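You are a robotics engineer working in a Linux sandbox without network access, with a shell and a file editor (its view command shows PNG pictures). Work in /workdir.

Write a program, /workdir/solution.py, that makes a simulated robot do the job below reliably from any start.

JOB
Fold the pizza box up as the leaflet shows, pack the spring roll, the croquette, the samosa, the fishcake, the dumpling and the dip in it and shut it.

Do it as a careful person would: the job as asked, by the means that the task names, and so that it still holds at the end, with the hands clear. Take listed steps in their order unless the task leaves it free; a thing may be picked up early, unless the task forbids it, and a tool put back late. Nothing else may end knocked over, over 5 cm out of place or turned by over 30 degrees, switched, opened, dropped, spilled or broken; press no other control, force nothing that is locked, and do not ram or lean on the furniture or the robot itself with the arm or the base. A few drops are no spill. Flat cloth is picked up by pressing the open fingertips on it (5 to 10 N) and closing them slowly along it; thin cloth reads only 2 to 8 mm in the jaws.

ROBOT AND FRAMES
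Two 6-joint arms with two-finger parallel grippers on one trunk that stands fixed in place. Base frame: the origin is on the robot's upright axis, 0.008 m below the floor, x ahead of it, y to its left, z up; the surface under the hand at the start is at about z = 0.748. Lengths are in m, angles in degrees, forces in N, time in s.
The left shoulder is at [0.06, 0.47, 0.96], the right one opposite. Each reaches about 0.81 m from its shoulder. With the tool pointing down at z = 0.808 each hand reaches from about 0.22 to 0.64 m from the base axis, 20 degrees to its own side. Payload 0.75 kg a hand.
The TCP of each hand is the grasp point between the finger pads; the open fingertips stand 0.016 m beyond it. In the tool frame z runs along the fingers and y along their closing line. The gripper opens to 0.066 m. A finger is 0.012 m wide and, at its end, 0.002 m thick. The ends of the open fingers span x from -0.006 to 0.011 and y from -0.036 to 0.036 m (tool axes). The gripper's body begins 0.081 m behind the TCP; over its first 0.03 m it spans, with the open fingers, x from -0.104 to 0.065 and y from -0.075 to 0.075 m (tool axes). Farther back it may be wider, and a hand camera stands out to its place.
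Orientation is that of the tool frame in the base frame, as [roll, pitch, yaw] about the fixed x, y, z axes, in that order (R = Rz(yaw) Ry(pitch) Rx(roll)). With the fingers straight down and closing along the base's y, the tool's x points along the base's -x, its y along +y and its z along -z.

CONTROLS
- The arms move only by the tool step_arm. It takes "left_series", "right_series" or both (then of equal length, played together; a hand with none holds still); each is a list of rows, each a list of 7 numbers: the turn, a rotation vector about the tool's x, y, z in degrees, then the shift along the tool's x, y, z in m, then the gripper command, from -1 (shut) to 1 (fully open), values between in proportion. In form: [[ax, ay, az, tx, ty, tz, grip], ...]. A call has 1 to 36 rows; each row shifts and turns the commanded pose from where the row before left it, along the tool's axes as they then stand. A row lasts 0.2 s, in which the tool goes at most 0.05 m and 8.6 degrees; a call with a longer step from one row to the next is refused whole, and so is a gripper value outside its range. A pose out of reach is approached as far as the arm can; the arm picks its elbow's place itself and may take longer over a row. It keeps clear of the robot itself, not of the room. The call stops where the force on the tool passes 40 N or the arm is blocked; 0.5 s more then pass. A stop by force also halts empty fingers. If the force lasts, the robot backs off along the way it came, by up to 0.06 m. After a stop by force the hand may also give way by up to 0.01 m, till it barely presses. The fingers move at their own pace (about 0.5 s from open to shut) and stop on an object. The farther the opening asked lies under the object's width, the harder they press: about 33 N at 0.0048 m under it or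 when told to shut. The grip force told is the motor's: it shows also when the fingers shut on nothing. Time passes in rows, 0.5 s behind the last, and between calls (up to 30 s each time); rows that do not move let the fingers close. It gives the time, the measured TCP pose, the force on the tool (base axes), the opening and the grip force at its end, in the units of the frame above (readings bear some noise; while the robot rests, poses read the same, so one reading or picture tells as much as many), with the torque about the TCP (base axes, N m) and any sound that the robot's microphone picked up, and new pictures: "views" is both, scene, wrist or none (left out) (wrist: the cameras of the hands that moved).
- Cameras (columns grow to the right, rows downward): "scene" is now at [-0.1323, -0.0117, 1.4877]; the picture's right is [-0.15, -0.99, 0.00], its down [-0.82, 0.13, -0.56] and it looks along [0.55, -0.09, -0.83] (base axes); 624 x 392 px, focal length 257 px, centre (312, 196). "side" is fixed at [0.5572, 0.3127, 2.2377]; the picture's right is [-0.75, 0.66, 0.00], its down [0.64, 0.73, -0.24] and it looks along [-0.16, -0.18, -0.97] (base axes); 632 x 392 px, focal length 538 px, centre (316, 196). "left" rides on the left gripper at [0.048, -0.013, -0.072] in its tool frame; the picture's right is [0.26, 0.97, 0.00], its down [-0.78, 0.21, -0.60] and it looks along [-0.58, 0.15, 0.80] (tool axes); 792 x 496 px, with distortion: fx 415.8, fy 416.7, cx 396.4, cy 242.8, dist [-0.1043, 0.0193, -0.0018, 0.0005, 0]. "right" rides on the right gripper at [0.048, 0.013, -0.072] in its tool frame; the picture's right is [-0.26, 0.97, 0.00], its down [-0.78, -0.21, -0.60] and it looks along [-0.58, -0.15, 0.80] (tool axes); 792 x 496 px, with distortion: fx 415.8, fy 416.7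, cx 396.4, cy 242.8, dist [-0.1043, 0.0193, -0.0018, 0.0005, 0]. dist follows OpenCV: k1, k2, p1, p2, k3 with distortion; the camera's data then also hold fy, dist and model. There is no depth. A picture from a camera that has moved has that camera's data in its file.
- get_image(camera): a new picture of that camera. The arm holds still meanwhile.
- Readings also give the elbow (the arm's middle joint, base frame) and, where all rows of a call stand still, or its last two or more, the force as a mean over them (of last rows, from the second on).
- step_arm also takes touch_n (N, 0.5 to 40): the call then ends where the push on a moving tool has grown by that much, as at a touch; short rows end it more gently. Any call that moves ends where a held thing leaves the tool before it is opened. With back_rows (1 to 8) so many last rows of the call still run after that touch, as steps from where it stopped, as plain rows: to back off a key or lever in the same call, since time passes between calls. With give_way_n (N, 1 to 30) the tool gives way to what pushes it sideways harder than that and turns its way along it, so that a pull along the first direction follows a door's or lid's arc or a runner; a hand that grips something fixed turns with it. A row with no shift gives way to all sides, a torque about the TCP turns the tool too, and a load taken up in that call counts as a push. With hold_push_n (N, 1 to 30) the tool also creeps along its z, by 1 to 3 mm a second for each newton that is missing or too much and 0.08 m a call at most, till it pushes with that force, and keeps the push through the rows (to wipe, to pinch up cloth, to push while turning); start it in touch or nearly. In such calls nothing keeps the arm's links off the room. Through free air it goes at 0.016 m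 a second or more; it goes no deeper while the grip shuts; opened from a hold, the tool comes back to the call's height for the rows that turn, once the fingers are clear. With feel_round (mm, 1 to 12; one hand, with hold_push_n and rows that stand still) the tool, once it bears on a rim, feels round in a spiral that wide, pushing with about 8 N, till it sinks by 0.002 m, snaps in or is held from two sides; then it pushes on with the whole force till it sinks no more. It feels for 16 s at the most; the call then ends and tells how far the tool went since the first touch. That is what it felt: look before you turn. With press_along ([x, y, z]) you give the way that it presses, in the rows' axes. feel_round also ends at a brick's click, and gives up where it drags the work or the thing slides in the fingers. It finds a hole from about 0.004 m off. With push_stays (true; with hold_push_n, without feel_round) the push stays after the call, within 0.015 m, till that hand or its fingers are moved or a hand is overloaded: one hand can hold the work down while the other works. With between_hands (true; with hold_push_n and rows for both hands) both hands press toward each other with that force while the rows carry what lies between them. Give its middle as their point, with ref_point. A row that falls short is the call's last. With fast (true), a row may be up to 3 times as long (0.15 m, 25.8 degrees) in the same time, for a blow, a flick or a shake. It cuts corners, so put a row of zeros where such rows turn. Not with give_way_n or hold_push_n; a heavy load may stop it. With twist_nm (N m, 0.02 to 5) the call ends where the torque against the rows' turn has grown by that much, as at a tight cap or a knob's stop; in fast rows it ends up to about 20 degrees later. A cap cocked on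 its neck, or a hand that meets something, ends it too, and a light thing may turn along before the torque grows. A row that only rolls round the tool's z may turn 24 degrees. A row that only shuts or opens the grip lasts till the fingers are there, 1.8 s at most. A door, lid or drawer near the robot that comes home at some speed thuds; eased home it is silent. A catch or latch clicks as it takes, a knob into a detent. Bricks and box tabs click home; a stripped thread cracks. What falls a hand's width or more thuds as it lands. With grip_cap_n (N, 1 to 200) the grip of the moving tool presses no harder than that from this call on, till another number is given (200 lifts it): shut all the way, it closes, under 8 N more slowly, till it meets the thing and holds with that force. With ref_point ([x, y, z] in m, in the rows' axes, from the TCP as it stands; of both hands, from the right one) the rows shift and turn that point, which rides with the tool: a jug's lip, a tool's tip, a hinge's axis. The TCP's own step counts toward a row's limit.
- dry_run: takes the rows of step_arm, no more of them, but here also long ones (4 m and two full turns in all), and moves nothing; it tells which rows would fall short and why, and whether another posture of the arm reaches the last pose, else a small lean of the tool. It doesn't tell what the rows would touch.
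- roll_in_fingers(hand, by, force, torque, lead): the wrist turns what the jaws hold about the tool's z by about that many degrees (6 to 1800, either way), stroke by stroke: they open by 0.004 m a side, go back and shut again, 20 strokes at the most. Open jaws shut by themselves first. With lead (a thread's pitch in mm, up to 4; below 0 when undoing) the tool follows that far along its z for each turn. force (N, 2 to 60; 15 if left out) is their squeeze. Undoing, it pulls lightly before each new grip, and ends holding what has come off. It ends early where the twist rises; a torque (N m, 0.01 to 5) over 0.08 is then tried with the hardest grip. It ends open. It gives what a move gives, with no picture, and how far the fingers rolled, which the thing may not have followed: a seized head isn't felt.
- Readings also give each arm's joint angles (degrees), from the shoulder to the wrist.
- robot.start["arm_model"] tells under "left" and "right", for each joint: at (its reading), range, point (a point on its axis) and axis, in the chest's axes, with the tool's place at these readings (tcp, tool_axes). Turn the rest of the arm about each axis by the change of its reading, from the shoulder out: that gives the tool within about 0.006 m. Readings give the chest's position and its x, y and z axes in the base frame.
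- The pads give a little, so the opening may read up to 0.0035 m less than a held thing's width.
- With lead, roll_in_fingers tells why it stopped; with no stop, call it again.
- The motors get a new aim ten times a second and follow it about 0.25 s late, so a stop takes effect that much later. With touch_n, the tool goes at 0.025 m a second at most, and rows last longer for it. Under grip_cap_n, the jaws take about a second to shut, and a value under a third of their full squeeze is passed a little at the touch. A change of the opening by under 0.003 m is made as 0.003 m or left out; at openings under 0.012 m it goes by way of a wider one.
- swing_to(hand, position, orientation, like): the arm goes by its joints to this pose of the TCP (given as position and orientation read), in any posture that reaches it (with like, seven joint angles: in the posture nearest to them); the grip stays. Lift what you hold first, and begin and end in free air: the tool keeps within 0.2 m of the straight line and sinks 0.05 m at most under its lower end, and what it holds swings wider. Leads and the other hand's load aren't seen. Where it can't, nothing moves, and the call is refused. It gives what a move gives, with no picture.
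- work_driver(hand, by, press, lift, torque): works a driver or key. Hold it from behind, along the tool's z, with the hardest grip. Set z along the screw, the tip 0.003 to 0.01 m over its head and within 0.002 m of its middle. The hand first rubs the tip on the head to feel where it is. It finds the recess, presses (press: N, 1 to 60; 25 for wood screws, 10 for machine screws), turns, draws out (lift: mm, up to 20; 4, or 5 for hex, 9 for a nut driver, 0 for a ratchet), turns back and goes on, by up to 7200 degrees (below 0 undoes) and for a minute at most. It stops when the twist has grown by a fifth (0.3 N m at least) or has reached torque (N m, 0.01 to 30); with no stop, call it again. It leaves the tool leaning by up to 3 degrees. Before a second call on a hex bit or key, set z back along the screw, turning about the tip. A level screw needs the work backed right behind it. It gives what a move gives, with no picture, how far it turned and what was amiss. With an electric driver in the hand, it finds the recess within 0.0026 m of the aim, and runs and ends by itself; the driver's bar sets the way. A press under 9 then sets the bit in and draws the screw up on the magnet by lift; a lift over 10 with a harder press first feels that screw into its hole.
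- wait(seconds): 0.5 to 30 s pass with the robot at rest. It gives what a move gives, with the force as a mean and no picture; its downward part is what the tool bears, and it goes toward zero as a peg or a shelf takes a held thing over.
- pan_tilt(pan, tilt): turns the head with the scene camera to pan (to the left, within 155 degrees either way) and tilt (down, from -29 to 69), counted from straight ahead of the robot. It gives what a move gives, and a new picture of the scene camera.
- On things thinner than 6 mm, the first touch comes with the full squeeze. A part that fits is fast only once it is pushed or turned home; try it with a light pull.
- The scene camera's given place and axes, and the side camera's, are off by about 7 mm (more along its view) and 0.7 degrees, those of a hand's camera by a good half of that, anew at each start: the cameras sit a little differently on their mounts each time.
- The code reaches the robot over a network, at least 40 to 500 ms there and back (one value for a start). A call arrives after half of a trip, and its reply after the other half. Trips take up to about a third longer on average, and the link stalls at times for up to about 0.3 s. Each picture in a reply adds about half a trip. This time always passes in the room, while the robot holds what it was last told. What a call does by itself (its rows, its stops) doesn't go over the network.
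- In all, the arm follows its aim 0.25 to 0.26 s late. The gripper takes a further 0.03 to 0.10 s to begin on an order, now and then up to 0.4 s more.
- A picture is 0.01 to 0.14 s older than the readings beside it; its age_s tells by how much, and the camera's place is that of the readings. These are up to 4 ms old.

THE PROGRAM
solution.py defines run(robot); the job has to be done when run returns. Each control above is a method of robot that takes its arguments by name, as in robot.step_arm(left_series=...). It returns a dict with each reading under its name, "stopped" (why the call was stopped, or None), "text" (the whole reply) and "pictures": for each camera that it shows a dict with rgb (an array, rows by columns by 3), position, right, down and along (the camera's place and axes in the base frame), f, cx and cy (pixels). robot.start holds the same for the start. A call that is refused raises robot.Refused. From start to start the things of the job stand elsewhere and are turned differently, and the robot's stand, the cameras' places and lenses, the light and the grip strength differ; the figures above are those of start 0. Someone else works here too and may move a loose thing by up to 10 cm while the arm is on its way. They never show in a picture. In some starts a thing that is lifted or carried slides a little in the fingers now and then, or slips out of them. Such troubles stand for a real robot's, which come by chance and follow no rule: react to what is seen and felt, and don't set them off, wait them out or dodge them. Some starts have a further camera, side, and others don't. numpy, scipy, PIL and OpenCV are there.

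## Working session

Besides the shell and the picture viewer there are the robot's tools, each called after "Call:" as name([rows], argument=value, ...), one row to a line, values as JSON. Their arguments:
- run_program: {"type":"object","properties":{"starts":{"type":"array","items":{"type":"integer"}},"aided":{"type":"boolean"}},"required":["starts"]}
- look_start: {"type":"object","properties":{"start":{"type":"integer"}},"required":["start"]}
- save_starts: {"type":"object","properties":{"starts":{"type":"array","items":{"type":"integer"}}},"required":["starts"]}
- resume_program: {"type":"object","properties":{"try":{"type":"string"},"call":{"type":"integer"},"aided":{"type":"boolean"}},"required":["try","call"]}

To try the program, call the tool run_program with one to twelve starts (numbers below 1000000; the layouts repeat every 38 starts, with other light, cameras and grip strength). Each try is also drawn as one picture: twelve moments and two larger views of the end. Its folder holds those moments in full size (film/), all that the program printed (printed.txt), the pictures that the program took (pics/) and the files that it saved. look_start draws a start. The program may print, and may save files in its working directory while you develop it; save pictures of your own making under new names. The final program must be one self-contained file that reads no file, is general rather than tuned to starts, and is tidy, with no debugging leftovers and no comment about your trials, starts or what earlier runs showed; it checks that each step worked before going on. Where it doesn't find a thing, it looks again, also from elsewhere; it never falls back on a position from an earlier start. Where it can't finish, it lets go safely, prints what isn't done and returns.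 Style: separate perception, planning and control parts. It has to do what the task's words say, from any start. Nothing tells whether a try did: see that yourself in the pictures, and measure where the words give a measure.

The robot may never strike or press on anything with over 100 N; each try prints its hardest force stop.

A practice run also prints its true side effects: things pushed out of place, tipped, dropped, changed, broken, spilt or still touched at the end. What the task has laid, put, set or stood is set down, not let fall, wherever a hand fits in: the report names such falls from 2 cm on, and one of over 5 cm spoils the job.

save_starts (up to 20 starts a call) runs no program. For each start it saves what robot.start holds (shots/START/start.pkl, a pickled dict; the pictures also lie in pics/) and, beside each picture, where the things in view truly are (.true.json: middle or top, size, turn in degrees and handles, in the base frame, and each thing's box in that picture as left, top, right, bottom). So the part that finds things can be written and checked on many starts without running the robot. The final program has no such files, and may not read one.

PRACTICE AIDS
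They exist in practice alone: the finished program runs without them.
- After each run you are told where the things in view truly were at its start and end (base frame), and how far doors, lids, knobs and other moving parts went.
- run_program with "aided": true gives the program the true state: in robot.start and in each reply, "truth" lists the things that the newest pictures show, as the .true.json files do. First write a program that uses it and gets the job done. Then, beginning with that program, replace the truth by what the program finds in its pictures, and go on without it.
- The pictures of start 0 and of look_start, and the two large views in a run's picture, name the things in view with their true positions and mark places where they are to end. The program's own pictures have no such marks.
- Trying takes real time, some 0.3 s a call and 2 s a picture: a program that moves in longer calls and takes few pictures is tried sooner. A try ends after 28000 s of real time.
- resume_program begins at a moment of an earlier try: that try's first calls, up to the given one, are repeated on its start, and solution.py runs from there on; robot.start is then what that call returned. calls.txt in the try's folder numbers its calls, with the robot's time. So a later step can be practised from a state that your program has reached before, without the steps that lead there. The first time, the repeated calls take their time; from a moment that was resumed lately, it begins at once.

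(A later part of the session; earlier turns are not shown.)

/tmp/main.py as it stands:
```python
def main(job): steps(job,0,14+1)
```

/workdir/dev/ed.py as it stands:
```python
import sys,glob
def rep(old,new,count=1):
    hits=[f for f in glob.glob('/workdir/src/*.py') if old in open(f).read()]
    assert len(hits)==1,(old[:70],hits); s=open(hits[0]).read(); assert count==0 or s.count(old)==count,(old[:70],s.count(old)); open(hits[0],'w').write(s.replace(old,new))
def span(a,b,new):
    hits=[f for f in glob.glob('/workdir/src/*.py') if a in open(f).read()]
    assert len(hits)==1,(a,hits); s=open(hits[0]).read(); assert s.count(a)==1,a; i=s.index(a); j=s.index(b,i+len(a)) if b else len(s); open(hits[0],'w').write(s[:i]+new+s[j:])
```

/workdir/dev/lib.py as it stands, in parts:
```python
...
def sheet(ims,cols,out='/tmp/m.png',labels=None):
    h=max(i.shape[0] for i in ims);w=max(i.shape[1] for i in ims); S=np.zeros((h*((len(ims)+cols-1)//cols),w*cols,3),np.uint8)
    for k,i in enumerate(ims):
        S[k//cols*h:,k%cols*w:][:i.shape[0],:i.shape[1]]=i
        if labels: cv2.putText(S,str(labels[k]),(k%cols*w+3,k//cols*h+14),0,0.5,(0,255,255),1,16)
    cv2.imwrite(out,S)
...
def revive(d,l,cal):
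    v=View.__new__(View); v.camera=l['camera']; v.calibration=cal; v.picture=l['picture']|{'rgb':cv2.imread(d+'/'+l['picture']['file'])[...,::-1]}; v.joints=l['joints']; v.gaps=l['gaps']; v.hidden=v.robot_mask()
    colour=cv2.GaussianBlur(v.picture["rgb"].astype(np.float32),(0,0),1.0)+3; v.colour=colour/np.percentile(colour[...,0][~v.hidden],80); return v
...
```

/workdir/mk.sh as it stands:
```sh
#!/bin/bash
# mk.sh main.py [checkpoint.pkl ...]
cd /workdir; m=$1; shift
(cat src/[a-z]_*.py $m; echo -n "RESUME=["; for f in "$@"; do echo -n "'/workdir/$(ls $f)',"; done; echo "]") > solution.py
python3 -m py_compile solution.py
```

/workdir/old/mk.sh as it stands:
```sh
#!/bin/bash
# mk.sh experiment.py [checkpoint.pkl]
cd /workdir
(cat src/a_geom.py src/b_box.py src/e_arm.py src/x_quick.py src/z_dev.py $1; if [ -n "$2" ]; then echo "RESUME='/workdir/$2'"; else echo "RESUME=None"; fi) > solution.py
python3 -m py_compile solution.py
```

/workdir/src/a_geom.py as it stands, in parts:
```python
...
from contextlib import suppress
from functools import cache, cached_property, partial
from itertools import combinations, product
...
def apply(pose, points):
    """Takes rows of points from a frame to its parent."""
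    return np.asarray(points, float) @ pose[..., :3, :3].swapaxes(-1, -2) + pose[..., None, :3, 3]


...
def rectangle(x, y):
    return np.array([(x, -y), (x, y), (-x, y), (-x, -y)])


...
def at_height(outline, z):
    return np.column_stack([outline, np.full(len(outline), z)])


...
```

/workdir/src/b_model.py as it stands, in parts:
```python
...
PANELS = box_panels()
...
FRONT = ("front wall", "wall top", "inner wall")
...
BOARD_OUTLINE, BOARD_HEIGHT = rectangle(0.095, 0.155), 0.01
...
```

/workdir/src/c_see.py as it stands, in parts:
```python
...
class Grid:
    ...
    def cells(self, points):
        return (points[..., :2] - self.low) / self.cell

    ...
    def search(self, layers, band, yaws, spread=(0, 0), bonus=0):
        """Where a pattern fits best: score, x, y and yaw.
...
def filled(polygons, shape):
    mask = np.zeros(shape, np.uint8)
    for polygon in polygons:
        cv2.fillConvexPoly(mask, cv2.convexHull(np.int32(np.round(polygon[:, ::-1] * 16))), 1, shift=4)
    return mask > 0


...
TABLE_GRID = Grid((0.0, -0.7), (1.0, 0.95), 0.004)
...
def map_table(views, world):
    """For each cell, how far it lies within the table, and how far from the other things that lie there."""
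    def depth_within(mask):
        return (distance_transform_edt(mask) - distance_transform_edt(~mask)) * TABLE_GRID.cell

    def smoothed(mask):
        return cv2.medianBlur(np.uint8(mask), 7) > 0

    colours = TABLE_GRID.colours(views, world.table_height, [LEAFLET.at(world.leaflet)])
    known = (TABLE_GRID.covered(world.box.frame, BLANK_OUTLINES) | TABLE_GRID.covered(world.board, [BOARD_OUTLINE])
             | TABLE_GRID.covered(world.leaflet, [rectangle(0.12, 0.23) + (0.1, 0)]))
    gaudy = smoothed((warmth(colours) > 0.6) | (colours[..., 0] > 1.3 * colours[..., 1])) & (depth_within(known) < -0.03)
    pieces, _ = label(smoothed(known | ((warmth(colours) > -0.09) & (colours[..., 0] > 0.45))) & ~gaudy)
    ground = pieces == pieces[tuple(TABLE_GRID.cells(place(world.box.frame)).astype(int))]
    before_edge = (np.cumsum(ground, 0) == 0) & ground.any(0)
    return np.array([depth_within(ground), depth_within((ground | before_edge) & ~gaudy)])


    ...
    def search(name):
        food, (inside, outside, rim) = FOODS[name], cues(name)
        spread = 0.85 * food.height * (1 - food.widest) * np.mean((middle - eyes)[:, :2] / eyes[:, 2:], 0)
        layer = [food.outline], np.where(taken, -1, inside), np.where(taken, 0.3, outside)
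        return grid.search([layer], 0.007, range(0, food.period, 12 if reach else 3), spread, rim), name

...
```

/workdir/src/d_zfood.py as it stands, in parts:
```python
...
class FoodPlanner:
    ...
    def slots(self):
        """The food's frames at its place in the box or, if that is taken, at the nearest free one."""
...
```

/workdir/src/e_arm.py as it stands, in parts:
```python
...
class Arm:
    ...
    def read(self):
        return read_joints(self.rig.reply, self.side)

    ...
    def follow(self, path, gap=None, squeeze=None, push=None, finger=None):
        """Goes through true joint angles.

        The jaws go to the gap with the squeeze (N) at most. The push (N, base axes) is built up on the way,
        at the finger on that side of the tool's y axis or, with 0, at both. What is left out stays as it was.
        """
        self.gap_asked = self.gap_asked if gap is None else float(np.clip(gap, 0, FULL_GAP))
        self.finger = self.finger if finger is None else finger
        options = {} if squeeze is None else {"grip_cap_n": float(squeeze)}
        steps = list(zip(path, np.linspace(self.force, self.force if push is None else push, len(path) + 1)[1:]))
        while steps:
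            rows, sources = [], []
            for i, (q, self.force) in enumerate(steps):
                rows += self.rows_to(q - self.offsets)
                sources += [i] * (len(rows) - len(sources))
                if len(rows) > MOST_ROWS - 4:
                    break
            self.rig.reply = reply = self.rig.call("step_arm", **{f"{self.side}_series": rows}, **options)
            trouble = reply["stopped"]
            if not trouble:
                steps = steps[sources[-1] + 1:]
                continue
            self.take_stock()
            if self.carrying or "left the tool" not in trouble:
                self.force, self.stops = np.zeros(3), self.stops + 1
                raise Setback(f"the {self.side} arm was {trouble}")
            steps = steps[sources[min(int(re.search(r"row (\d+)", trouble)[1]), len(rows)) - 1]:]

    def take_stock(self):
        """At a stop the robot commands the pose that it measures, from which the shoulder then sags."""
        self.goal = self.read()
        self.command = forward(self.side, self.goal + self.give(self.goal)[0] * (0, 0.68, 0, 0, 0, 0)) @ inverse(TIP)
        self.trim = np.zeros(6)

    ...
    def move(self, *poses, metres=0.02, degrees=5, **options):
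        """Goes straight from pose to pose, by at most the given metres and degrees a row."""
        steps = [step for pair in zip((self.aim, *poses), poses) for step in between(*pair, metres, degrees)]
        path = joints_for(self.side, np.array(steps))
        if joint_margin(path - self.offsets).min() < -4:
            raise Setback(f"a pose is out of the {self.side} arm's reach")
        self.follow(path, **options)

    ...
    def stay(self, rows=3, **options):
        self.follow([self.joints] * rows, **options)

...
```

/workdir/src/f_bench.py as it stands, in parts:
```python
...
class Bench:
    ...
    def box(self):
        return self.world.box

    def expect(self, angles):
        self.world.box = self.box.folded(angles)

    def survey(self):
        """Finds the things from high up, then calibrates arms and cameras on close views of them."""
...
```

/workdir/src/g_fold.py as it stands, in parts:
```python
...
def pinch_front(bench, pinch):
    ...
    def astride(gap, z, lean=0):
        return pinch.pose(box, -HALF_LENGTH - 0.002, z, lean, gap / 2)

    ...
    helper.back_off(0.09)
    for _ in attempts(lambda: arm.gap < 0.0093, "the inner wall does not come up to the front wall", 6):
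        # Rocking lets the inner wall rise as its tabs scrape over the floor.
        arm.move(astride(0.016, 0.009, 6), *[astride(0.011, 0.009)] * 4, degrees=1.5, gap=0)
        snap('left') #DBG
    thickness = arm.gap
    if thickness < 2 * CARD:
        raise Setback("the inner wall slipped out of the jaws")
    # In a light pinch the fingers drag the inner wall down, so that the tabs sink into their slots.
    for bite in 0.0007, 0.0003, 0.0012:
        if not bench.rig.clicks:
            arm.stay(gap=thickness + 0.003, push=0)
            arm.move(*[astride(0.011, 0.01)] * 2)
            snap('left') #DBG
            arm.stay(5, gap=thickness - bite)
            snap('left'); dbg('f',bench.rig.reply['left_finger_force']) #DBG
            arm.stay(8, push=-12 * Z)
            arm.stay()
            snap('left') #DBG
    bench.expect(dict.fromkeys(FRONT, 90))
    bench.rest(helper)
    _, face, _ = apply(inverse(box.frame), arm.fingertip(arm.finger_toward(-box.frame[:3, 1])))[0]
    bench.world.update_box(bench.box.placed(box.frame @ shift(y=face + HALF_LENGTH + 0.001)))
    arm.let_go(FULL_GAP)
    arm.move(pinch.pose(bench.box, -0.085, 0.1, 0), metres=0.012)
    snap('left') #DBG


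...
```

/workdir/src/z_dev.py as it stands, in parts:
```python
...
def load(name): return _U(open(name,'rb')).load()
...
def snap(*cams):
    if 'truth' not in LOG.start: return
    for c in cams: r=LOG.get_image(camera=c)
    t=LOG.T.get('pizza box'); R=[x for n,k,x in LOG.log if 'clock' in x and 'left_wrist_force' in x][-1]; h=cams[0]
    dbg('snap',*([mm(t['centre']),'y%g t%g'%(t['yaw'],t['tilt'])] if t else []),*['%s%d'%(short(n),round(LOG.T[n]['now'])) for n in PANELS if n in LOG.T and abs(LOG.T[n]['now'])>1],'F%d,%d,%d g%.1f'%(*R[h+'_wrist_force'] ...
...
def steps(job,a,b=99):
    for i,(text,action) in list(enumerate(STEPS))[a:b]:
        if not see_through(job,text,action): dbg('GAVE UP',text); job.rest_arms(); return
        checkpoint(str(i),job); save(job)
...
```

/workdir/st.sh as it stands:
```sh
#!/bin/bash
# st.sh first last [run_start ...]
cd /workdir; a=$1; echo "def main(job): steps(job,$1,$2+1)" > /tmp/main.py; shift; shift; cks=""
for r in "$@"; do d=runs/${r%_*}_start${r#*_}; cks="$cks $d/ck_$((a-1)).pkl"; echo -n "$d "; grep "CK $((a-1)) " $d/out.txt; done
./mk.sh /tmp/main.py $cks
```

```bash
cd /workdir; python3 - <<'E'
exec(open('dev/ed.py').read())
rep("""            rows, sources = [], []
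""","""            rows, sources, start = [], [], self.command
""")
rep("""                steps = steps[sources[-1] + 1:]
""","""                steps = steps[sources[self.rows_run(start, rows) - 1] + 1:]
""")
rep('''    def take_stock(self):
''','''    def rows_run(self, start, rows):
        """How many rows were run: one that falls short is its call's last, and the command stays where it got to."""
        note = self.rig.reply.get(f"{self.side} hand out of reach, approached as far as the arm can", "")
        shortfall = re.search(r"row (\\d+):.*? short by ([\\d.]+) m and ([\\d.]+) degrees", note)
        if not shortfall:
            return len(rows)
        *whole, last = np.array(rows)[:int(shortfall[1]), :6]
        length = np.linalg.norm(last[3:]) + np.linalg.norm(last[:3]) / 1000
        missing = float(shortfall[2]) + float(shortfall[3]) / 1000
        self.command = reduce(np.matmul, map(step_pose, [*whole, last * max(1 - missing / (length + 1e-9), 0)]), start)
        return len(whole) + 1

    def take_stock(self):
''')
rep("from functools import cache, cached_property, partial","from functools import cache, cached_property, partial, reduce")
E
cat fr.sh; ./fr.sh 088_16 572,720 | cut -c1-150
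```

```text
#!/bin/bash
# fr.sh RUN_START [n] : the front step
d=/workdir/runs/${1%_*}_start${1#*_}; echo "== $1"
awk '/CK 2 /{f=1} /CK 3 /{exit} f||!s; ' s=$(grep -c "CK 2 " $d/out.txt) $d/out.txt | grep -E "${G:-snap|HEARD|EXC|look|blocked|ready}" | sed -E "s/ !?(nbe|fbe|bw)-?[0-9]+//g; s/ (ns|fs|nfe|ffe)(8[89]|9[0-2])\b//g; s/snap [0-9]+ ([0-9]+) 7[0-9]+/\1/; s/ t0//; s/\[\(.*\)\] Setback//; s/ box [0-9]+ [0-9]+ y[-0-9.]+//" | sed -n "${2:-1,30}p" | cut -c1-110
== 088_16
```

```bash
cd /workdir; ./fr.sh 088_16 1,80; for s in 11 17 18 19 22 24 26 30 31; do G="snap|HEARD" ./fr.sh 088_$s 1,60 | grep -B4 -m1 "click" | tr '\n' ';' | sed 's/ F[-0-9,]*//g' | cut -c1-330; echo; done
```

```text
== 088_16
[581] look 38 err -5 3 0 0.2
[591] look 39 err 0 2 0 0.0
[591] ready r[-0.068,0] l[ns,-0.04,0,1] l[0.068,0] l[0,90]
[598] 198 y-3 t5 ns87 F1,-3,-3 g1.8
[601] 198 y-3 t5 ns86 F0,1,1 g0.0
[605] 198 y-2 fw8 wt4 iw4 F1,0,1 g0.0
[607] 202 y-1 fw36 wt35 iw10 F-3,-9,1 g0.0
[610] 202 y-1 fw91 wt63 iw20 nfe112 ffe101 F-4,-10,9 g52.4
[616] look 40 err 1 1 0 0.8 !nfe=94/104 !ffe=91/100
[624] 204 y-1 fw91 wt96 iw28 nfe93 ffe93 F0,1,5 g61.9
[626] 206 y-2 fw90 wt98 iw30 nfe93 ffe93 F4,-5,0 g40.2
[629] 206 y-2 fw90 wt97 iw41 F-6,5,1 g34.7
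[631] 201 y-1 fw90 wt98 iw48 F-6,6,2 g31.5
[634] 201 y-1 fw90 wt98 iw56 F4,-4,4 g29.3
[636] 202 y-1 fw89 wt96 iw63 F-5,6,3 g23.8
[639] 201 y-1 fw90 wt72 iw108 F6,-7,-3 g8.3
[642] 201 y-1 fw90 wt70 iw108 F3,-3,-3 g11.3
[644] 202 y-1 fw90 wt70 iw109 F2,-4,0 g9.9
[647] 202 y-1 fw90 wt70 iw109 F-3,1,11 g9.7
[650] 204 y-1 fw90 wt70 iw109 F1,-1,-2 g10.9
[652] 204 y-1 fw90 wt70 iw109 F0,-1,0 g9.9
[655] 203 y-1 fw90 wt70 iw109 F0,0,8 g9.7
[658] 204 y-1 fw90 wt70 iw109 F0,0,-3 g11.7
[660] 204 y-1 fw90 wt71 iw110 F0,0,0 g8.5
[663] 204 y-1 fw90 wt72 iw109 F1,0,9 g8.5
[668] 204 y-1 fw90 wt70 iw108 F0,0,-2 g66.0
[672] look 41 err -6 6 0 0.6 fw=86/90 wt=86/70 iw=90/108
[680] 204 y-1 fw90 wt70 iw108 F0,0,22 g0.0
[689] 204 y-1 fw90 wt70 iw108 F0,-1,28 g0.0
[698] 204 y-1 fw90 wt70 iw107 F4,-3,26 g0.0
[708] look 42 err 1 3 0 0.1 fw=84 wt=94 iw=90
[714] look 43 err 0 5 0 0.4 !wt=94/70 !iw=90/107
[724] look 44 err 0 4 0 0.2 !wt=94/70 !iw=90/107
[724] ready r[-0.068,0] l[ns,-0.04,0,1] l[0.068,0] l[0,90]
[731] 205 y-2 t5 fw53 wt53 iw63 ns86 ffe87 F2,-3,-3 g1.8
[734] 205 y-2 t5 fw53 wt53 iw63 ns86 ffe87 F0,0,2 g0.0
[738] 204 y-1 fw53 wt53 iw63 ffe87 F1,0,2 g0.0
[740] 204 y-1 fw53 wt53 iw63 ffe87 F-3,-6,1 g0.0
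[743] 204 y-1 fw88 wt50 iw58 ffe94 F-4,-13,6 g52.1
[749] look 45 err -3 2 0 0.1 !fw=90/82 !wt=68/51 !iw=12/60
[756] 211 y-2 fw85 wt55 iw74 ns87 fs87 F2,-1,2 g61.9
[758] 214 y-2 fw86 wt59 iw78 F2,-3,-2 g39.1
[760] 218 y-2 fw88 wt69 iw82 F-6,5,3 g34.8
[762] 209 y-2 fw88 wt70 iw82 F-4,5,1 g30.9
[764] 209 y-2 fw88 wt71 iw86 F-5,6,3 g28.2
[766] 209 y-2 fw89 wt74 iw90 F-6,6,2 g22.4
[769] 208 y-2 t1 fw90 wt71 iw109 F6,-6,-3 g8.5
[772] 207 y-2 fw90 wt70 iw109 F5,-5,-2 g11.4
[774] 208 y-2 fw90 wt71 iw110 F6,-5,0 g8.6
[777] 208 y-2 fw90 wt73 iw107 F3,-3,11 g8.6
[780] 211 y-2 fw90 wt75 iw104 F1,-1,-2 g11.6
[782] 210 y-2 fw90 wt76 iw104 F-2,1,-1 g9.2
[785] 211 y-2 fw90 wt79 iw101 F0,-2,5 g9.2
[788] 211 y-2 fw90 wt79 iw100 F0,0,-3 g11.2
[790] 210 y-2 fw90 wt80 iw100 F3,-4,0 g9.0
[793] 211 y-2 fw90 wt80 iw100 F-2,2,9 g8.5
[794] HEARD click, click
[798] 211 y-2 fw90 wt80 iw99 F0,0,-2 g66.0
[805] 211 y-2 fw90 wt90 iw90 F-1,3,26 g0.0
[614] 271 y3 fw90 wt77 iw102 g11.6;[616] 272 y3 fw90 wt78 iw102 g8.7;[619] 273 y3 fw90 wt79 iw102 g8.7;[622] 275 y3 fw90 wt79 iw100 g11.8;[623] HEARD click, click;

[623] 231 y2 fw89 wt74 iw97 g14.4;[625] 233 y2 fw90 wt74 iw106 g8.4;[628] 233 y2 fw90 wt78 iw101 g11.4;[630] 234 y2 fw90 wt78 iw102 g9.1;[631] HEARD click, click;

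[559] 263 y-5 fw90 wt78 iw101 g11.3;[561] 265 y-5 fw90 wt79 iw102 g8.4;[564] 265 y-5 fw90 wt79 iw101 g8.4;[567] 266 y-5 fw90 wt80 iw99 g11.6;[568] HEARD click, click;

[593] 246 y3 fw90 wt77 iw102 g12.5;[595] 245 y3 fw90 wt78 iw102 g9.2;[598] 246 y3 fw90 wt78 iw102 g9.2;[603] 241 y3 fw90 wt78 iw101 g66.0;[611] HEARD click, click;

[626] 228 y2 fw89 wt73 iw99 g13.7;[628] 230 y1 fw90 wt75 iw105 g8.5;[631] 229 y1 fw90 wt77 iw102 g11.5;[633] 230 y1 fw90 wt78 iw102 g8.9;[634] HEARD click, click;

[640] 247 y4 fw89 wt76 iw94 g15.4;[642] 249 y4 fw90 wt74 iw106 g8.4;[645] 249 y4 fw90 wt77 iw102 g11.5;[647] 250 y4 fw90 wt78 iw102 g9.1;[648] HEARD click, click;

[605] 224 y7 fw89 wt97 iw63 g23.2;[608] 224 y7 fw90 wt71 iw109 g8.4;[611] 224 y7 fw89 wt71 iw103 g12.5;[613] 225 y7 fw90 wt71 iw109 g9.1;[615] HEARD click, click;

[615] 214 y4 fw90 wt71 iw109 g8.5;[618] 215 y3 fw90 wt73 iw107 g8.5;[621] 217 y4 fw90 wt77 iw102 g11.6;[623] 217 y4 fw90 wt78 iw103 g9.2;[625] HEARD click, click;

[584] 238 y4 fw90 wt77 iw102 g11.5;[586] 238 y4 fw90 wt78 iw102 g8.7;[589] 240 y4 fw90 wt79 iw101 g8.7;[592] 241 y4 fw90 wt80 iw99 g11.7;[593] HEARD click, click;
```

```bash
cd /workdir; python3 - <<'E'
exec(open('dev/ed.py').read())
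span("    # In a light pinch the fingers drag the inner wall down","    bench.expect(dict.fromkeys(FRONT, 90))",
'''    # Stroke by stroke the fingers work the inner wall down, so that the tabs sink into their slots.
    for _ in range(5):
        if not bench.rig.clicks:
            arm.stay(gap=thickness + 0.003, push=0)
            arm.move(*[astride(0.011, 0.01, 4)] * 2)
            snap('left') #DBG
            arm.stay(4, gap=0)
            snap('left') #DBG
            arm.move(astride(0.011, 0.01, -4), degrees=1.5, push=-12 * Z)
            snap('left') #DBG
            arm.stay(6, gap=thickness - 0.0005)
            snap('left') #DBG
''')
span("    before_edge = (np.cumsum(ground, 0) == 0) & ground.any(0)","    return np.array([depth_within(ground)",
'''    ground &= filled([np.argwhere(ground & (depth_within(known) < -0.012))], ground.shape)  # the blank may overhang
    before_edge = (np.cumsum(ground, 0) == 0) & ground.any(0)
''')
E
./st.sh 3 3 088_16; cat dev/leaf.py | head -40
```

```text
runs/088_start16 [572] CK 2 t=1137 real=1575
exec(open('/workdir/dev/lib.py').read())
from multiprocessing import Pool
def one(d):
    s=int(d.split('start')[1]); n,b=load(d+'/ck_0.pkl'); V=[revive(d,l,b.rig.calibration) for l in load(d+'/survey.pkl')]; w=b.world; T=offline_world(s%38).leaflet
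    E=[match_edges(v,v.eye,w,['leaflet'],0,5) for v in V]
    return '%s leaf %s y%d ref %s y%d'%(d[-11:],mm(place(w.leaflet)[:2]),yaw_of(w.leaflet),mm(place(T)[:2]),yaw_of(T))+' | '+' '.join('%d/%d'%((e.weights>0).sum(),len(e.weights)) for e in E[:8])+' all %d/%d'%(sum((e.weights>0).sum() for e in E),sum(len(e.weights) for e in E))
if __name__=='__main__':
    for r in Pool(2).imap(one,sorted(glob.glob('/workdir/runs/08[568]_start*'))): print(r,flush=True)
```

Call:
resume_program(try="088_start16", call=572, aided=true)

```text
start 16: the program ran to its end; ended at 1302 s after 103 calls; force stops 0; side effects: none; picture: runs/089_start16/film.png
truly, at the start (base frame, m): pizza box middle [0.314, 0.058, 0.744], turned 9.0 degrees; spring roll middle [0.47, -0.423, 0.765], turned 18.0 degrees; pizza box inside top [0.314, 0.06, 0.746], turned 9.0 degrees; croquette middle [0.493, -0.348, 0.766], turned 9.0 degrees; samosa middle [0.406, -0.354, 0.763], turned 24.0 degrees; fishcake middle [0.479, -0.269, 0.762], turned 14.0 degrees; dumpling middle [0.393, -0.274, 0.766], turned 6.0 degrees; dip middle [0.415, -0.197, 0.768], turned 29.0 degrees; pizza box front wall middle [0.335, -0.073, 0.744], turned to -0.0 degrees (shut 90.0, open 0.0); pizza box wall top middle [0.339, -0.101, 0.744], turned to -0.0 degrees (shut 90.0, open 0.0); pizza box left front ear middle [0.209, -0.093, 0.744], turned to -0.0 degrees (shut 90.0, open 0.0); pizza box inner wall middle [0.344, -0.129, 0.744], turned to 0.0 degrees (shut 90.0, open 0.0); pizza box left side middle [0.188, 0.038, 0.744], turned to 0.0 degrees (shut 90.0, open 0.0); pizza box right front ear middle [0.46, -0.053, 0.744], turned to -0.0 degrees (shut 90.0, open 0.0); pizza box right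 side middle [0.44, 0.078, 0.744], turned to 0.0 degrees (shut 90.0, open 0.0); pizza box back wall middle [0.294, 0.189, 0.744], turned to -0.0 degrees (shut 90.0, open 0.0)
truly, at the end (base frame, m): pizza box middle [0.385, 0.203, 0.744], turned -1.0 degrees; spring roll middle [0.471, -0.427, 0.765], turned 17.0 degrees; pizza box inside top [0.385, 0.204, 0.746], turned -1.0 degrees; croquette middle [0.494, -0.351, 0.766], turned 8.0 degrees; samosa middle [0.408, -0.357, 0.763], turned 23.0 degrees; fishcake middle [0.481, -0.272, 0.762], turned 13.0 degrees; dumpling middle [0.395, -0.277, 0.766], turned 5.0 degrees; dip middle [0.418, -0.2, 0.768], turned 28.0 degrees; pizza box wall top middle [0.383, 0.099, 0.795], turned to 90.0 degrees (shut 90.0, open 0.0); pizza box inner wall middle [0.383, 0.103, 0.77], turned to 89.2 degrees (shut 90.0, open 0.0); pizza box front wall middle [0.383, 0.096, 0.77], turned to 89.4 degrees (shut 90.0, open 0.0); pizza box left front ear middle [0.31, 0.1, 0.77], turned to 89.6 degrees (shut 90.0, open 0.0); pizza box right front ear middle [0.456, 0.098, 0.77], turned to 89.6 degrees (shut 90.0, open 0.0); pizza box left side middle [0.283, 0.204, 0.77], turned to 89.2 degrees (shut 90.0, open 0.0); pizza box right side middle [0.487, 0.201, 0.77], turned to 89.2 degrees (shut 90.0, open 0.0); pizza box left back ear middle [0.313, 0.305, 0.77], turned to 93.1 degrees (shut 90.0, open 0.0)
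truly, parts that move: pizza box front wall turns from 90 (shut) to 0 (open) degrees: -0 at the start, -1.6 to 91.2 on the way, 89.4 at the end; pizza box wall top turns from 90 (shut) to 0 (open) degrees: -0 at the start, -0 to 97.3 on the way, 90 at the end; pizza box left front ear turns from 90 (shut) to 0 (open) degrees: -0 at the start, -5.2 to 158.3 on the way, 89.6 at the end; pizza box inner wall turns from 90 (shut) to 0 (open) degrees: 0 at the start, -0.1 to 109 on the way, 89.2 at the end; pizza box left side turns from 90 (shut) to 0 (open) degrees: 0 at the start, 0 to 138 on the way, 89.2 at the end; pizza box right front ear turns from 90 (shut) to 0 (open) degrees: -0 at the start, -10.3 to 156.7 on the way, 89.6 at the end; pizza box right side turns from 90 (shut) to 0 (open) degrees: 0 at the start, -0.1 to 140.8 on the way, 89.2 at the end; pizza box back wall turns from 90 (shut) to 0 (open) degrees: -0 at the start, -2.4 to 1.7 on the way, 0 at the end
```

```bash
cd /workdir; ./fr.sh 089_16 14,50; cat dev/lib.py | head -60
```

```text
== 089_16
[633] 201 y-2 fw89 wt97 iw57 F0,0,4 g27.9
[635] 202 y-2 fw89 wt96 iw64 F-4,4,6 g23.0
[638] 202 y-1 fw90 wt72 iw108 F4,-4,-2 g8.2
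[641] 199 y-1 fw89 wt72 iw102 F-5,6,1 g12.9
[643] 199 y-1 fw90 wt70 iw109 F0,0,4 g9.4
[645] 200 y-1 fw90 wt79 iw102 F4,-5,12 g8.7
[648] 200 y-1 fw90 wt79 iw101 F-2,2,1 g9.2
[651] 201 y-1 fw90 wt80 iw99 F-5,7,1 g11.3
[652] HEARD click, click
[653] 201 y0 fw90 wt80 iw100 F-2,3,1 g8.3
[655] 202 y-1 fw90 wt82 iw99 F1,-2,13 g8.8
[657] 202 y-1 fw90 wt82 iw98 F-2,2,0 g9.5
[662] 203 y-1 fw90 wt81 iw98 F1,0,-3 g65.9
[673] 203 y-1 fw90 wt90 iw89 F4,-2,25 g0.0
import pickle,json,glob,sys,time,os
for f in sorted(glob.glob('/workdir/src/[a-y]_*.py')): exec(compile(open(f).read(),f,'exec'))
np.set_printoptions(precision=3,suppress=True,linewidth=200)
def things(s):
    T={}
    for f in glob.glob(f'/workdir/shots/{s}/pics/*.true.json'):
        for t in json.load(open(f))['things']: T[t['name']]=t
    return T
def overlay(view,world,eye=None,names=PARTS,scale=1.0):
    eye=view.eye if eye is None else eye; im=np.clip(view.colour[...,::-1]*view.calibration.gains[view.camera][::-1]*190,0,255).astype(np.uint8).copy(); im[view.hidden,0]=110
    e=match_edges(view,eye,world,names,0.002,3); uv=view.project(moved(part_frames(world)[e.parts],e.points),eye); im=cv2.resize(im,None,fx=scale,fy=scale,interpolation=cv2.INTER_AREA)
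    for p,w in zip((uv+0.5)*scale-0.5,e.weights): cv2.circle(im,np.int32(p*16).tolist(),20,(0,0,255) if w==0 else (0,255,0) if w==1 else (255,255,0),-1,16,4)
    return im
def sheet(ims,cols,out='/tmp/m.png',labels=None):
    h=max(i.shape[0] for i in ims);w=max(i.shape[1] for i in ims); S=np.zeros((h*((len(ims)+cols-1)//cols),w*cols,3),np.uint8)
    for k,i in enumerate(ims):
        S[k//cols*h:,k%cols*w:][:i.shape[0],:i.shape[1]]=i
        if labels: cv2.putText(S,str(labels[k]),(k%cols*w+3,k//cols*h+14),0,0.5,(0,255,255),1,16)
    cv2.imwrite(out,S)
exec(compile(open('/workdir/src/z_dev.py').read(),'/workdir/src/z_dev.py','exec'))
def rundir(n): return sorted(glob.glob(f'/workdir/runs/{n}*'))[0] if '_' not in str(n) else '/workdir/runs/%s_start%s'%tuple(n.split('_'))
def revive(d,l,cal):
    v=View.__new__(View); v.camera=l['camera']; v.calibration=cal; v.picture=l['picture']|{'rgb':cv2.imread(d+'/'+l['picture']['file'])[...,::-1]}; v.joints=l['joints']; v.gaps=l['gaps']; v.hidden=v.robot_mask()
    colour=cv2.GaussianBlur(v.picture["rgb"].astype(np.float32),(0,0),1.0)+3; v.colour=colour/np.percentile(colour[...,0][~v.hidden],80); return v
def offline_world(s):
    f,b,l,m,foods=pickle.load(open('/workdir/dev/worlds.pkl','rb'))[s]; w=World(Box(f),b,l); w.table_map=m; w.foods=foods; return w
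def plan_pic(w,boxes,k=0.75):
    im=np.uint8(np.dstack([w.table_map[0]>0,w.table_map[1]>0,w.table_map[0]>0])*200).copy(); P=lambda F,o:[np.int32(TABLE_GRID.cells(apply(F,at_height(o,0)))[:,::-1])]
    im[:45]//=2; cv2.fillPoly(im,P(w.board,BOARD_OUTLINE),(150,80,30)); cv2.fillPoly(im,P(w.leaflet,rectangle(.0965,.21)+(.0965,0)),(0,200,255))
    for n,F in w.foods.items(): cv2.fillPoly(im,P(F,FOODS[n].outline),(255,255,255))
    for b,c in zip(boxes,[(0,0,0),(0,0,255),(255,0,0),(255,0,255),(0,120,0),(0,120,120)]*3):
        for n,F in zip(PANELS,b.frames): cv2.polylines(im,P(F,PANELS[n].outline),True,c)
    return cv2.resize(im[::-1,::-1][30:,40:340],None,fx=k,fy=k,interpolation=cv2.INTER_AREA)
```

```bash
cd /workdir; cat > dev/tm.py <<'E'
exec(open('/workdir/dev/lib.py').read())
ims=[];lab=[]
for d in sorted(glob.glob('/workdir/runs/088_start*')):
    n,b=load(d+'/ck_0.pkl'); V=[revive(d,l,b.rig.calibration) for l in load(d+'/survey.pkl')][:8]; w=b.world
    old=w.table_map.copy(); w.table_map=map_table(V,w)
    im=np.uint8(np.dstack([w.table_map[0]>0,w.table_map[1]>0,old[0]>0])*200).copy(); P=lambda F,o:[np.int32(TABLE_GRID.cells(apply(F,at_height(o,0)))[:,::-1])]
    cv2.polylines(im,P(w.board,BOARD_OUTLINE),True,(150,80,30)); cv2.polylines(im,P(w.leaflet,rectangle(.0965,.21)+(.0965,0)),True,(0,200,255))
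    for n,F in zip(PANELS,w.box.frames): cv2.polylines(im,P(F,PANELS[n].outline),True,(0,0,0))
    ims.append(cv2.resize(im[::-1,::-1],None,fx=.75,fy=.75,interpolation=cv2.INTER_AREA)); lab.append(d[-2:])
sheet(ims,4,labels=lab)
E
rm -f /tmp/m.png; python3 dev/tm.py
```

```text
(no output)
```

View /tmp/m.png

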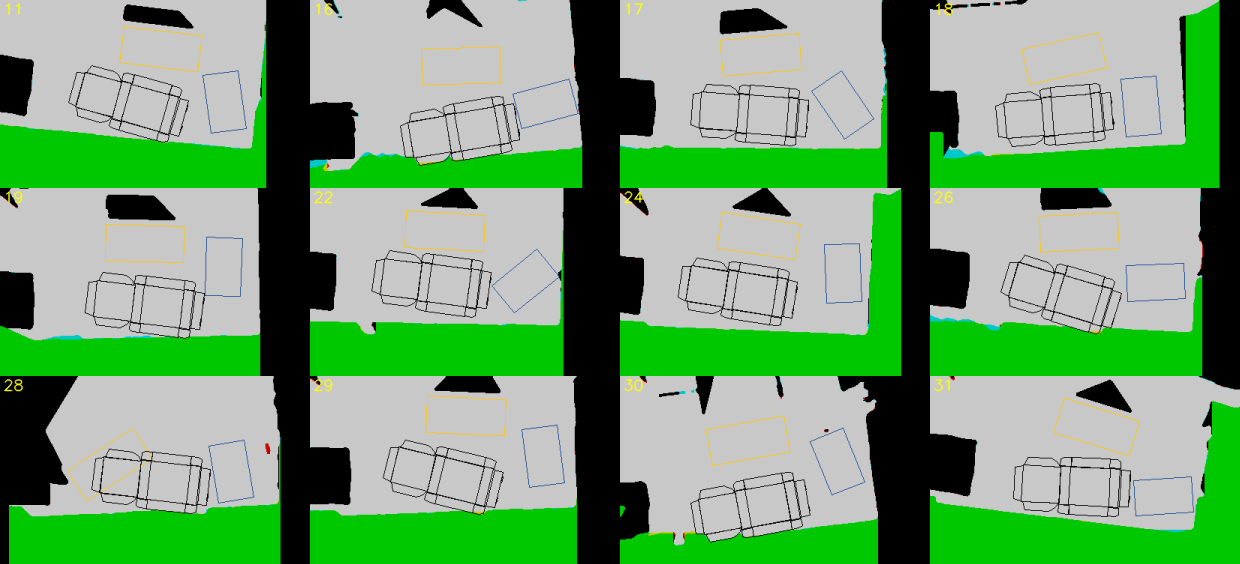

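```bash
cd /workdir; ./st.sh 0 14; cp -r src old/src_090
```

```text
(no output)
```

Call:
run_program(starts=[28,29,32,33,35,36,76,77,78,79,80,81], aided=true)

```text
start 28: the program ran to its end; ended at 1827 s after 1045 calls; force stops 0; side effects: none; picture: runs/090_start28/film.png
truly, at the start (base frame, m): pizza box middle [0.429, 0.052, 0.75], turned -6.0 degrees; spring roll middle [0.372, -0.303, 0.77], turned -76.0 degrees; pizza box inside top [0.429, 0.054, 0.751], turned -6.0 degrees; croquette middle [0.446, -0.33, 0.771], turned -85.0 degrees; samosa middle [0.445, -0.243, 0.769], turned -70.0 degrees; fishcake middle [0.526, -0.321, 0.767], turned -80.0 degrees; dumpling middle [0.525, -0.235, 0.771], turned -88.0 degrees; dip middle [0.601, -0.262, 0.774], turned -65.0 degrees; chopping board middle [0.488, -0.282, 0.753], turned -80.0 degrees; pizza box left front ear middle [0.288, -0.066, 0.75], turned to -0.0 degrees (shut 90.0, open 0.0); pizza box left side middle [0.302, 0.066, 0.75], turned to 0.0 degrees (shut 90.0, open 0.0); pizza box front wall middle [0.414, -0.08, 0.75], turned to -0.0 degrees (shut 90.0, open 0.0); pizza box wall top middle [0.411, -0.108, 0.75], turned to -0.0 degrees (shut 90.0, open 0.0); pizza box inner wall middle [0.408, -0.136, 0.75], turned to 0.0 degrees (shut 90.0, open 0.0); pizza box left back ear middle [0.317, 0.197, 0.75], turned to 0.0 degrees (shut 90.0, open 0.0); pizza box back wall middle [0.443, 0.183, 0.75], turned to -0.0 degrees (shut 90.0, open 0.0)
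truly, at the end (base frame, m): pizza box middle [0.362, 0.061, 0.75], turned -1.0 degrees; spring roll middle [0.311, 0.097, 0.763], turned -86.0 degrees; croquette middle [0.413, 0.077, 0.764], turned -93.0 degrees; samosa middle [0.362, 0.124, 0.762], turned -30.0 degrees; fishcake middle [0.366, 0.059, 0.76], turned -80.0 degrees; dumpling middle [0.398, 0.01, 0.764], turned -59.0 degrees; dip middle [0.324, 0.017, 0.767], turned -65.0 degrees; pizza box left back ear middle [0.291, 0.164, 0.775], turned to 92.8 degrees (shut 90.0, open 0.0); pizza box back wall middle [0.364, 0.169, 0.775], turned to 87.9 degrees (shut 90.0, open 0.0); chopping board middle [0.489, -0.282, 0.753], turned -80.0 degrees; pizza box right back ear middle [0.437, 0.162, 0.776], turned to 92.5 degrees (shut 90.0, open 0.0)
truly, parts that move: pizza box left front ear turns from 90 (shut) to 0 (open) degrees: -0 at the start, -6.1 to 158.1 on the way, 89.6 at the end; pizza box left side turns from 90 (shut) to 0 (open) degrees: 0 at the start, 0 to 138.5 on the way, 90 at the end; pizza box front wall turns from 90 (shut) to 0 (open) degrees: -0 at the start, -1.8 to 91.2 on the way, 89.4 at the end; pizza box wall top turns from 90 (shut) to 0 (open) degrees: -0 at the start, -0 to 98.5 on the way, 90 at the end; pizza box inner wall turns from 90 (shut) to 0 (open) degrees: 0 at the start, 0 to 108.7 on the way, 89.2 at the end; pizza box left back ear turns from 90 (shut) to 0 (open) degrees: 0 at the start, -6.5 to 159.2 on the way, 92.8 at the end; pizza box back wall turns from 90 (shut) to 0 (open) degrees: -0 at the start, -3.6 to 90.6 on the way, 87.9 at the end; pizza box right front ear turns from 90 (shut) to 0 (open) degrees: -0 at the start, -12 to 157.6 on the way, 89.6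 at the end

start 29: the program ran to its end; ended at 1839 s after 1064 calls; force stops 0; side effects: none; picture: runs/090_start29/film.png
truly, at the start (base frame, m): pizza box middle [0.435, 0.151, 0.751], turned -13.0 degrees; spring roll middle [0.685, -0.272, 0.771], turned 102.0 degrees; pizza box inside top [0.436, 0.152, 0.752], turned -13.0 degrees; croquette middle [0.612, -0.242, 0.772], turned 93.0 degrees; samosa middle [0.61, -0.329, 0.769], turned 108.0 degrees; fishcake middle [0.532, -0.249, 0.768], turned 98.0 degrees; dumpling middle [0.53, -0.335, 0.772], turned 90.0 degrees; dip middle [0.455, -0.306, 0.775], turned 113.0 degrees; pizza box left front ear middle [0.281, 0.051, 0.751], turned to -0.0 degrees (shut 90.0, open 0.0); pizza box wall top middle [0.398, -0.006, 0.751], turned to -0.0 degrees (shut 90.0, open 0.0); pizza box front wall middle [0.405, 0.022, 0.751], turned to -0.0 degrees (shut 90.0, open 0.0); pizza box inner wall middle [0.392, -0.034, 0.751], turned to 0.0 degrees (shut 90.0, open 0.0); pizza box left side middle [0.312, 0.18, 0.751], turned to 0.0 degrees (shut 90.0, open 0.0); chopping board middle [0.568, -0.289, 0.754], turned 98.0 degrees; pizza box right front ear middle [0.528, -0.008, 0.751], turned to -0.0 degrees (shut 90.0, open 0.0); pizza box left back ear middle [0.342, 0.308, 0.751], turned to 0.0 degrees (shut 90.0, open 0.0)
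truly, at the end (base frame, m): pizza box middle [0.38, 0.046, 0.751], turned 0.0 degrees; spring roll middle [0.329, 0.084, 0.764], turned -89.0 degrees; croquette middle [0.431, 0.066, 0.765], turned 89.0 degrees; samosa middle [0.379, 0.09, 0.762], turned 150.0 degrees; fishcake middle [0.377, 0.039, 0.761], turned 99.0 degrees; dumpling middle [0.42, -0.003, 0.765], turned 91.0 degrees; dip middle [0.343, 0.001, 0.768], turned 115.0 degrees; pizza box left back ear middle [0.306, 0.147, 0.776], turned to 91.8 degrees (shut 90.0, open 0.0); pizza box back wall middle [0.379, 0.153, 0.776], turned to 87.7 degrees (shut 90.0, open 0.0); chopping board middle [0.569, -0.289, 0.754], turned 98.0 degrees; pizza box right back ear middle [0.452, 0.149, 0.776], turned to 91.7 degrees (shut 90.0, open 0.0)
truly, parts that move: pizza box left front ear turns from 90 (shut) to 0 (open) degrees: -0 at the start, -5.4 to 158.6 on the way, 89.6 at the end; pizza box wall top turns from 90 (shut) to 0 (open) degrees: -0 at the start, -0 to 98.3 on the way, 89.4 at the end; pizza box front wall turns from 90 (shut) to 0 (open) degrees: -0 at the start, -1.8 to 91.3 on the way, 89.4 at the end; pizza box inner wall turns from 90 (shut) to 0 (open) degrees: 0 at the start, 0 to 108.6 on the way, 89.8 at the end; pizza box left side turns from 90 (shut) to 0 (open) degrees: 0 at the start, -0.1 to 138.1 on the way, 89.7 at the end; pizza box right front ear turns from 90 (shut) to 0 (open) degrees: -0 at the start, -13.2 to 157.1 on the way, 89.6 at the end; pizza box left back ear turns from 90 (shut) to 0 (open) degrees: 0 at the start, -5.8 to 159.1 on the way, 91.8 at the end; pizza box right side turns from 90 (shut) to 0 (open) degrees: 0 at the start, 0 to 141.5 on the way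, 89.5 at the end

start 32: the program ran to its end; ended at 1926 s after 1083 calls; force stops 0; side effects: none; picture: runs/090_start32/film.png
truly, at the start (base frame, m): pizza box middle [0.393, 0.086, 0.733], turned 20.0 degrees; spring roll middle [0.419, -0.275, 0.754], turned -93.0 degrees; pizza box inside top [0.392, 0.087, 0.735], turned 20.0 degrees; croquette middle [0.482, -0.323, 0.755], turned -102.0 degrees; samosa middle [0.507, -0.24, 0.752], turned -87.0 degrees; fishcake middle [0.561, -0.338, 0.751], turned -97.0 degrees; dumpling middle [0.586, -0.256, 0.755], turned -105.0 degrees; dip middle [0.651, -0.304, 0.757], turned -82.0 degrees; pizza box left side middle [0.273, 0.043, 0.733], turned to 0.0 degrees (shut 90.0, open 0.0); pizza box back wall middle [0.349, 0.21, 0.733], turned to -0.0 degrees (shut 90.0, open 0.0); pizza box front wall middle [0.437, -0.039, 0.733], turned to -0.0 degrees (shut 90.0, open 0.0); pizza box left back ear middle [0.229, 0.167, 0.733], turned to 0.0 degrees (shut 90.0, open 0.0); pizza box left front ear middle [0.318, -0.082, 0.733], turned to -0.0 degrees (shut 90.0, open 0.0); pizza box wall top middle [0.447, -0.066, 0.733], turned to -0.0 degrees (shut 90.0, open 0.0); pizza box right side middle [0.513, 0.128, 0.733], turned to 0.0 degrees (shut 90.0, open 0.0); pizza box inner wall middle [0.456, -0.093, 0.733], turned to 0.0 degrees (shut 90.0, open 0.0)
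truly, at the end (base frame, m): pizza box middle [0.36, 0.057, 0.733], turned -1.0 degrees; spring roll middle [0.306, 0.097, 0.747], turned -85.0 degrees; pizza box inside top [0.36, 0.059, 0.735], turned -1.0 degrees; croquette middle [0.416, 0.079, 0.748], turned 84.0 degrees; samosa middle [0.365, 0.122, 0.745], turned -31.0 degrees; fishcake middle [0.362, 0.054, 0.744], turned -99.0 degrees; dumpling middle [0.393, 0.006, 0.748], turned -136.0 degrees; dip middle [0.321, 0.01, 0.75], turned -55.0 degrees; pizza box left back ear middle [0.289, 0.162, 0.759], turned to 91.5 degrees (shut 90.0, open 0.0); pizza box back wall middle [0.362, 0.165, 0.759], turned to 87.6 degrees (shut 90.0, open 0.0); pizza box right back ear middle [0.435, 0.158, 0.759], turned to 91.2 degrees (shut 90.0, open 0.0); chopping board middle [0.536, -0.29, 0.737], turned -97.0 degrees
truly, parts that move: pizza box left side turns from 90 (shut) to 0 (open) degrees: 0 at the start, 0 to 138.8 on the way, 89.9 at the end; pizza box back wall turns from 90 (shut) to 0 (open) degrees: -0 at the start, -0.9 to 90.6 on the way, 87.6 at the end; pizza box front wall turns from 90 (shut) to 0 (open) degrees: -0 at the start, -3.8 to 91.3 on the way, 89.4 at the end; pizza box left back ear turns from 90 (shut) to 0 (open) degrees: 0 at the start, -6.7 to 159.5 on the way, 91.5 at the end; pizza box left front ear turns from 90 (shut) to 0 (open) degrees: -0 at the start, -6.8 to 158.1 on the way, 89.6 at the end; pizza box wall top turns from 90 (shut) to 0 (open) degrees: -0 at the start, -0 to 98.7 on the way, 89.1 at the end; pizza box right side turns from 90 (shut) to 0 (open) degrees: 0 at the start, -0.1 to 140.1 on the way, 89.5 at the end; pizza box inner wall turns from 90 (shut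) to 0 (open) degrees: 0 at the start, 0 to 108.9 on the way, 90.1 at the end

start 33: the program ran to its end; ended at 1867 s after 1082 calls; force stops 0; side effects: none; picture: runs/090_start33/film.png
truly, at the start (base frame, m): pizza box middle [0.385, 0.206, 0.736], turned 3.0 degrees; spring roll middle [0.383, -0.373, 0.757], turned -5.0 degrees; pizza box inside top [0.385, 0.208, 0.738], turned 3.0 degrees; croquette middle [0.433, -0.312, 0.758], turned -14.0 degrees; samosa middle [0.351, -0.284, 0.755], turned 1.0 degrees; fishcake middle [0.45, -0.233, 0.754], turned -9.0 degrees; dumpling middle [0.369, -0.205, 0.758], turned -17.0 degrees; dip middle [0.419, -0.142, 0.76], turned 6.0 degrees; pizza box front wall middle [0.391, 0.074, 0.736], turned to -0.0 degrees (shut 90.0, open 0.0); pizza box wall top middle [0.392, 0.045, 0.736], turned to -0.0 degrees (shut 90.0, open 0.0); chopping board middle [0.401, -0.256, 0.74], turned -9.0 degrees; pizza box inner wall middle [0.394, 0.017, 0.736], turned to 0.0 degrees (shut 90.0, open 0.0); pizza box left front ear middle [0.264, 0.068, 0.736], turned to -0.0 degrees (shut 90.0, open 0.0); pizza box left side middle [0.258, 0.2, 0.736], turned to 0.0 degrees (shut 90.0, open 0.0); pizza box right front ear middle [0.518, 0.08, 0.736], turned to -0.0 degrees (shut 90.0, open 0.0); pizza box right side middle [0.512, 0.212, 0.736], turned to 0.0 degrees (shut 90.0, open 0.0)
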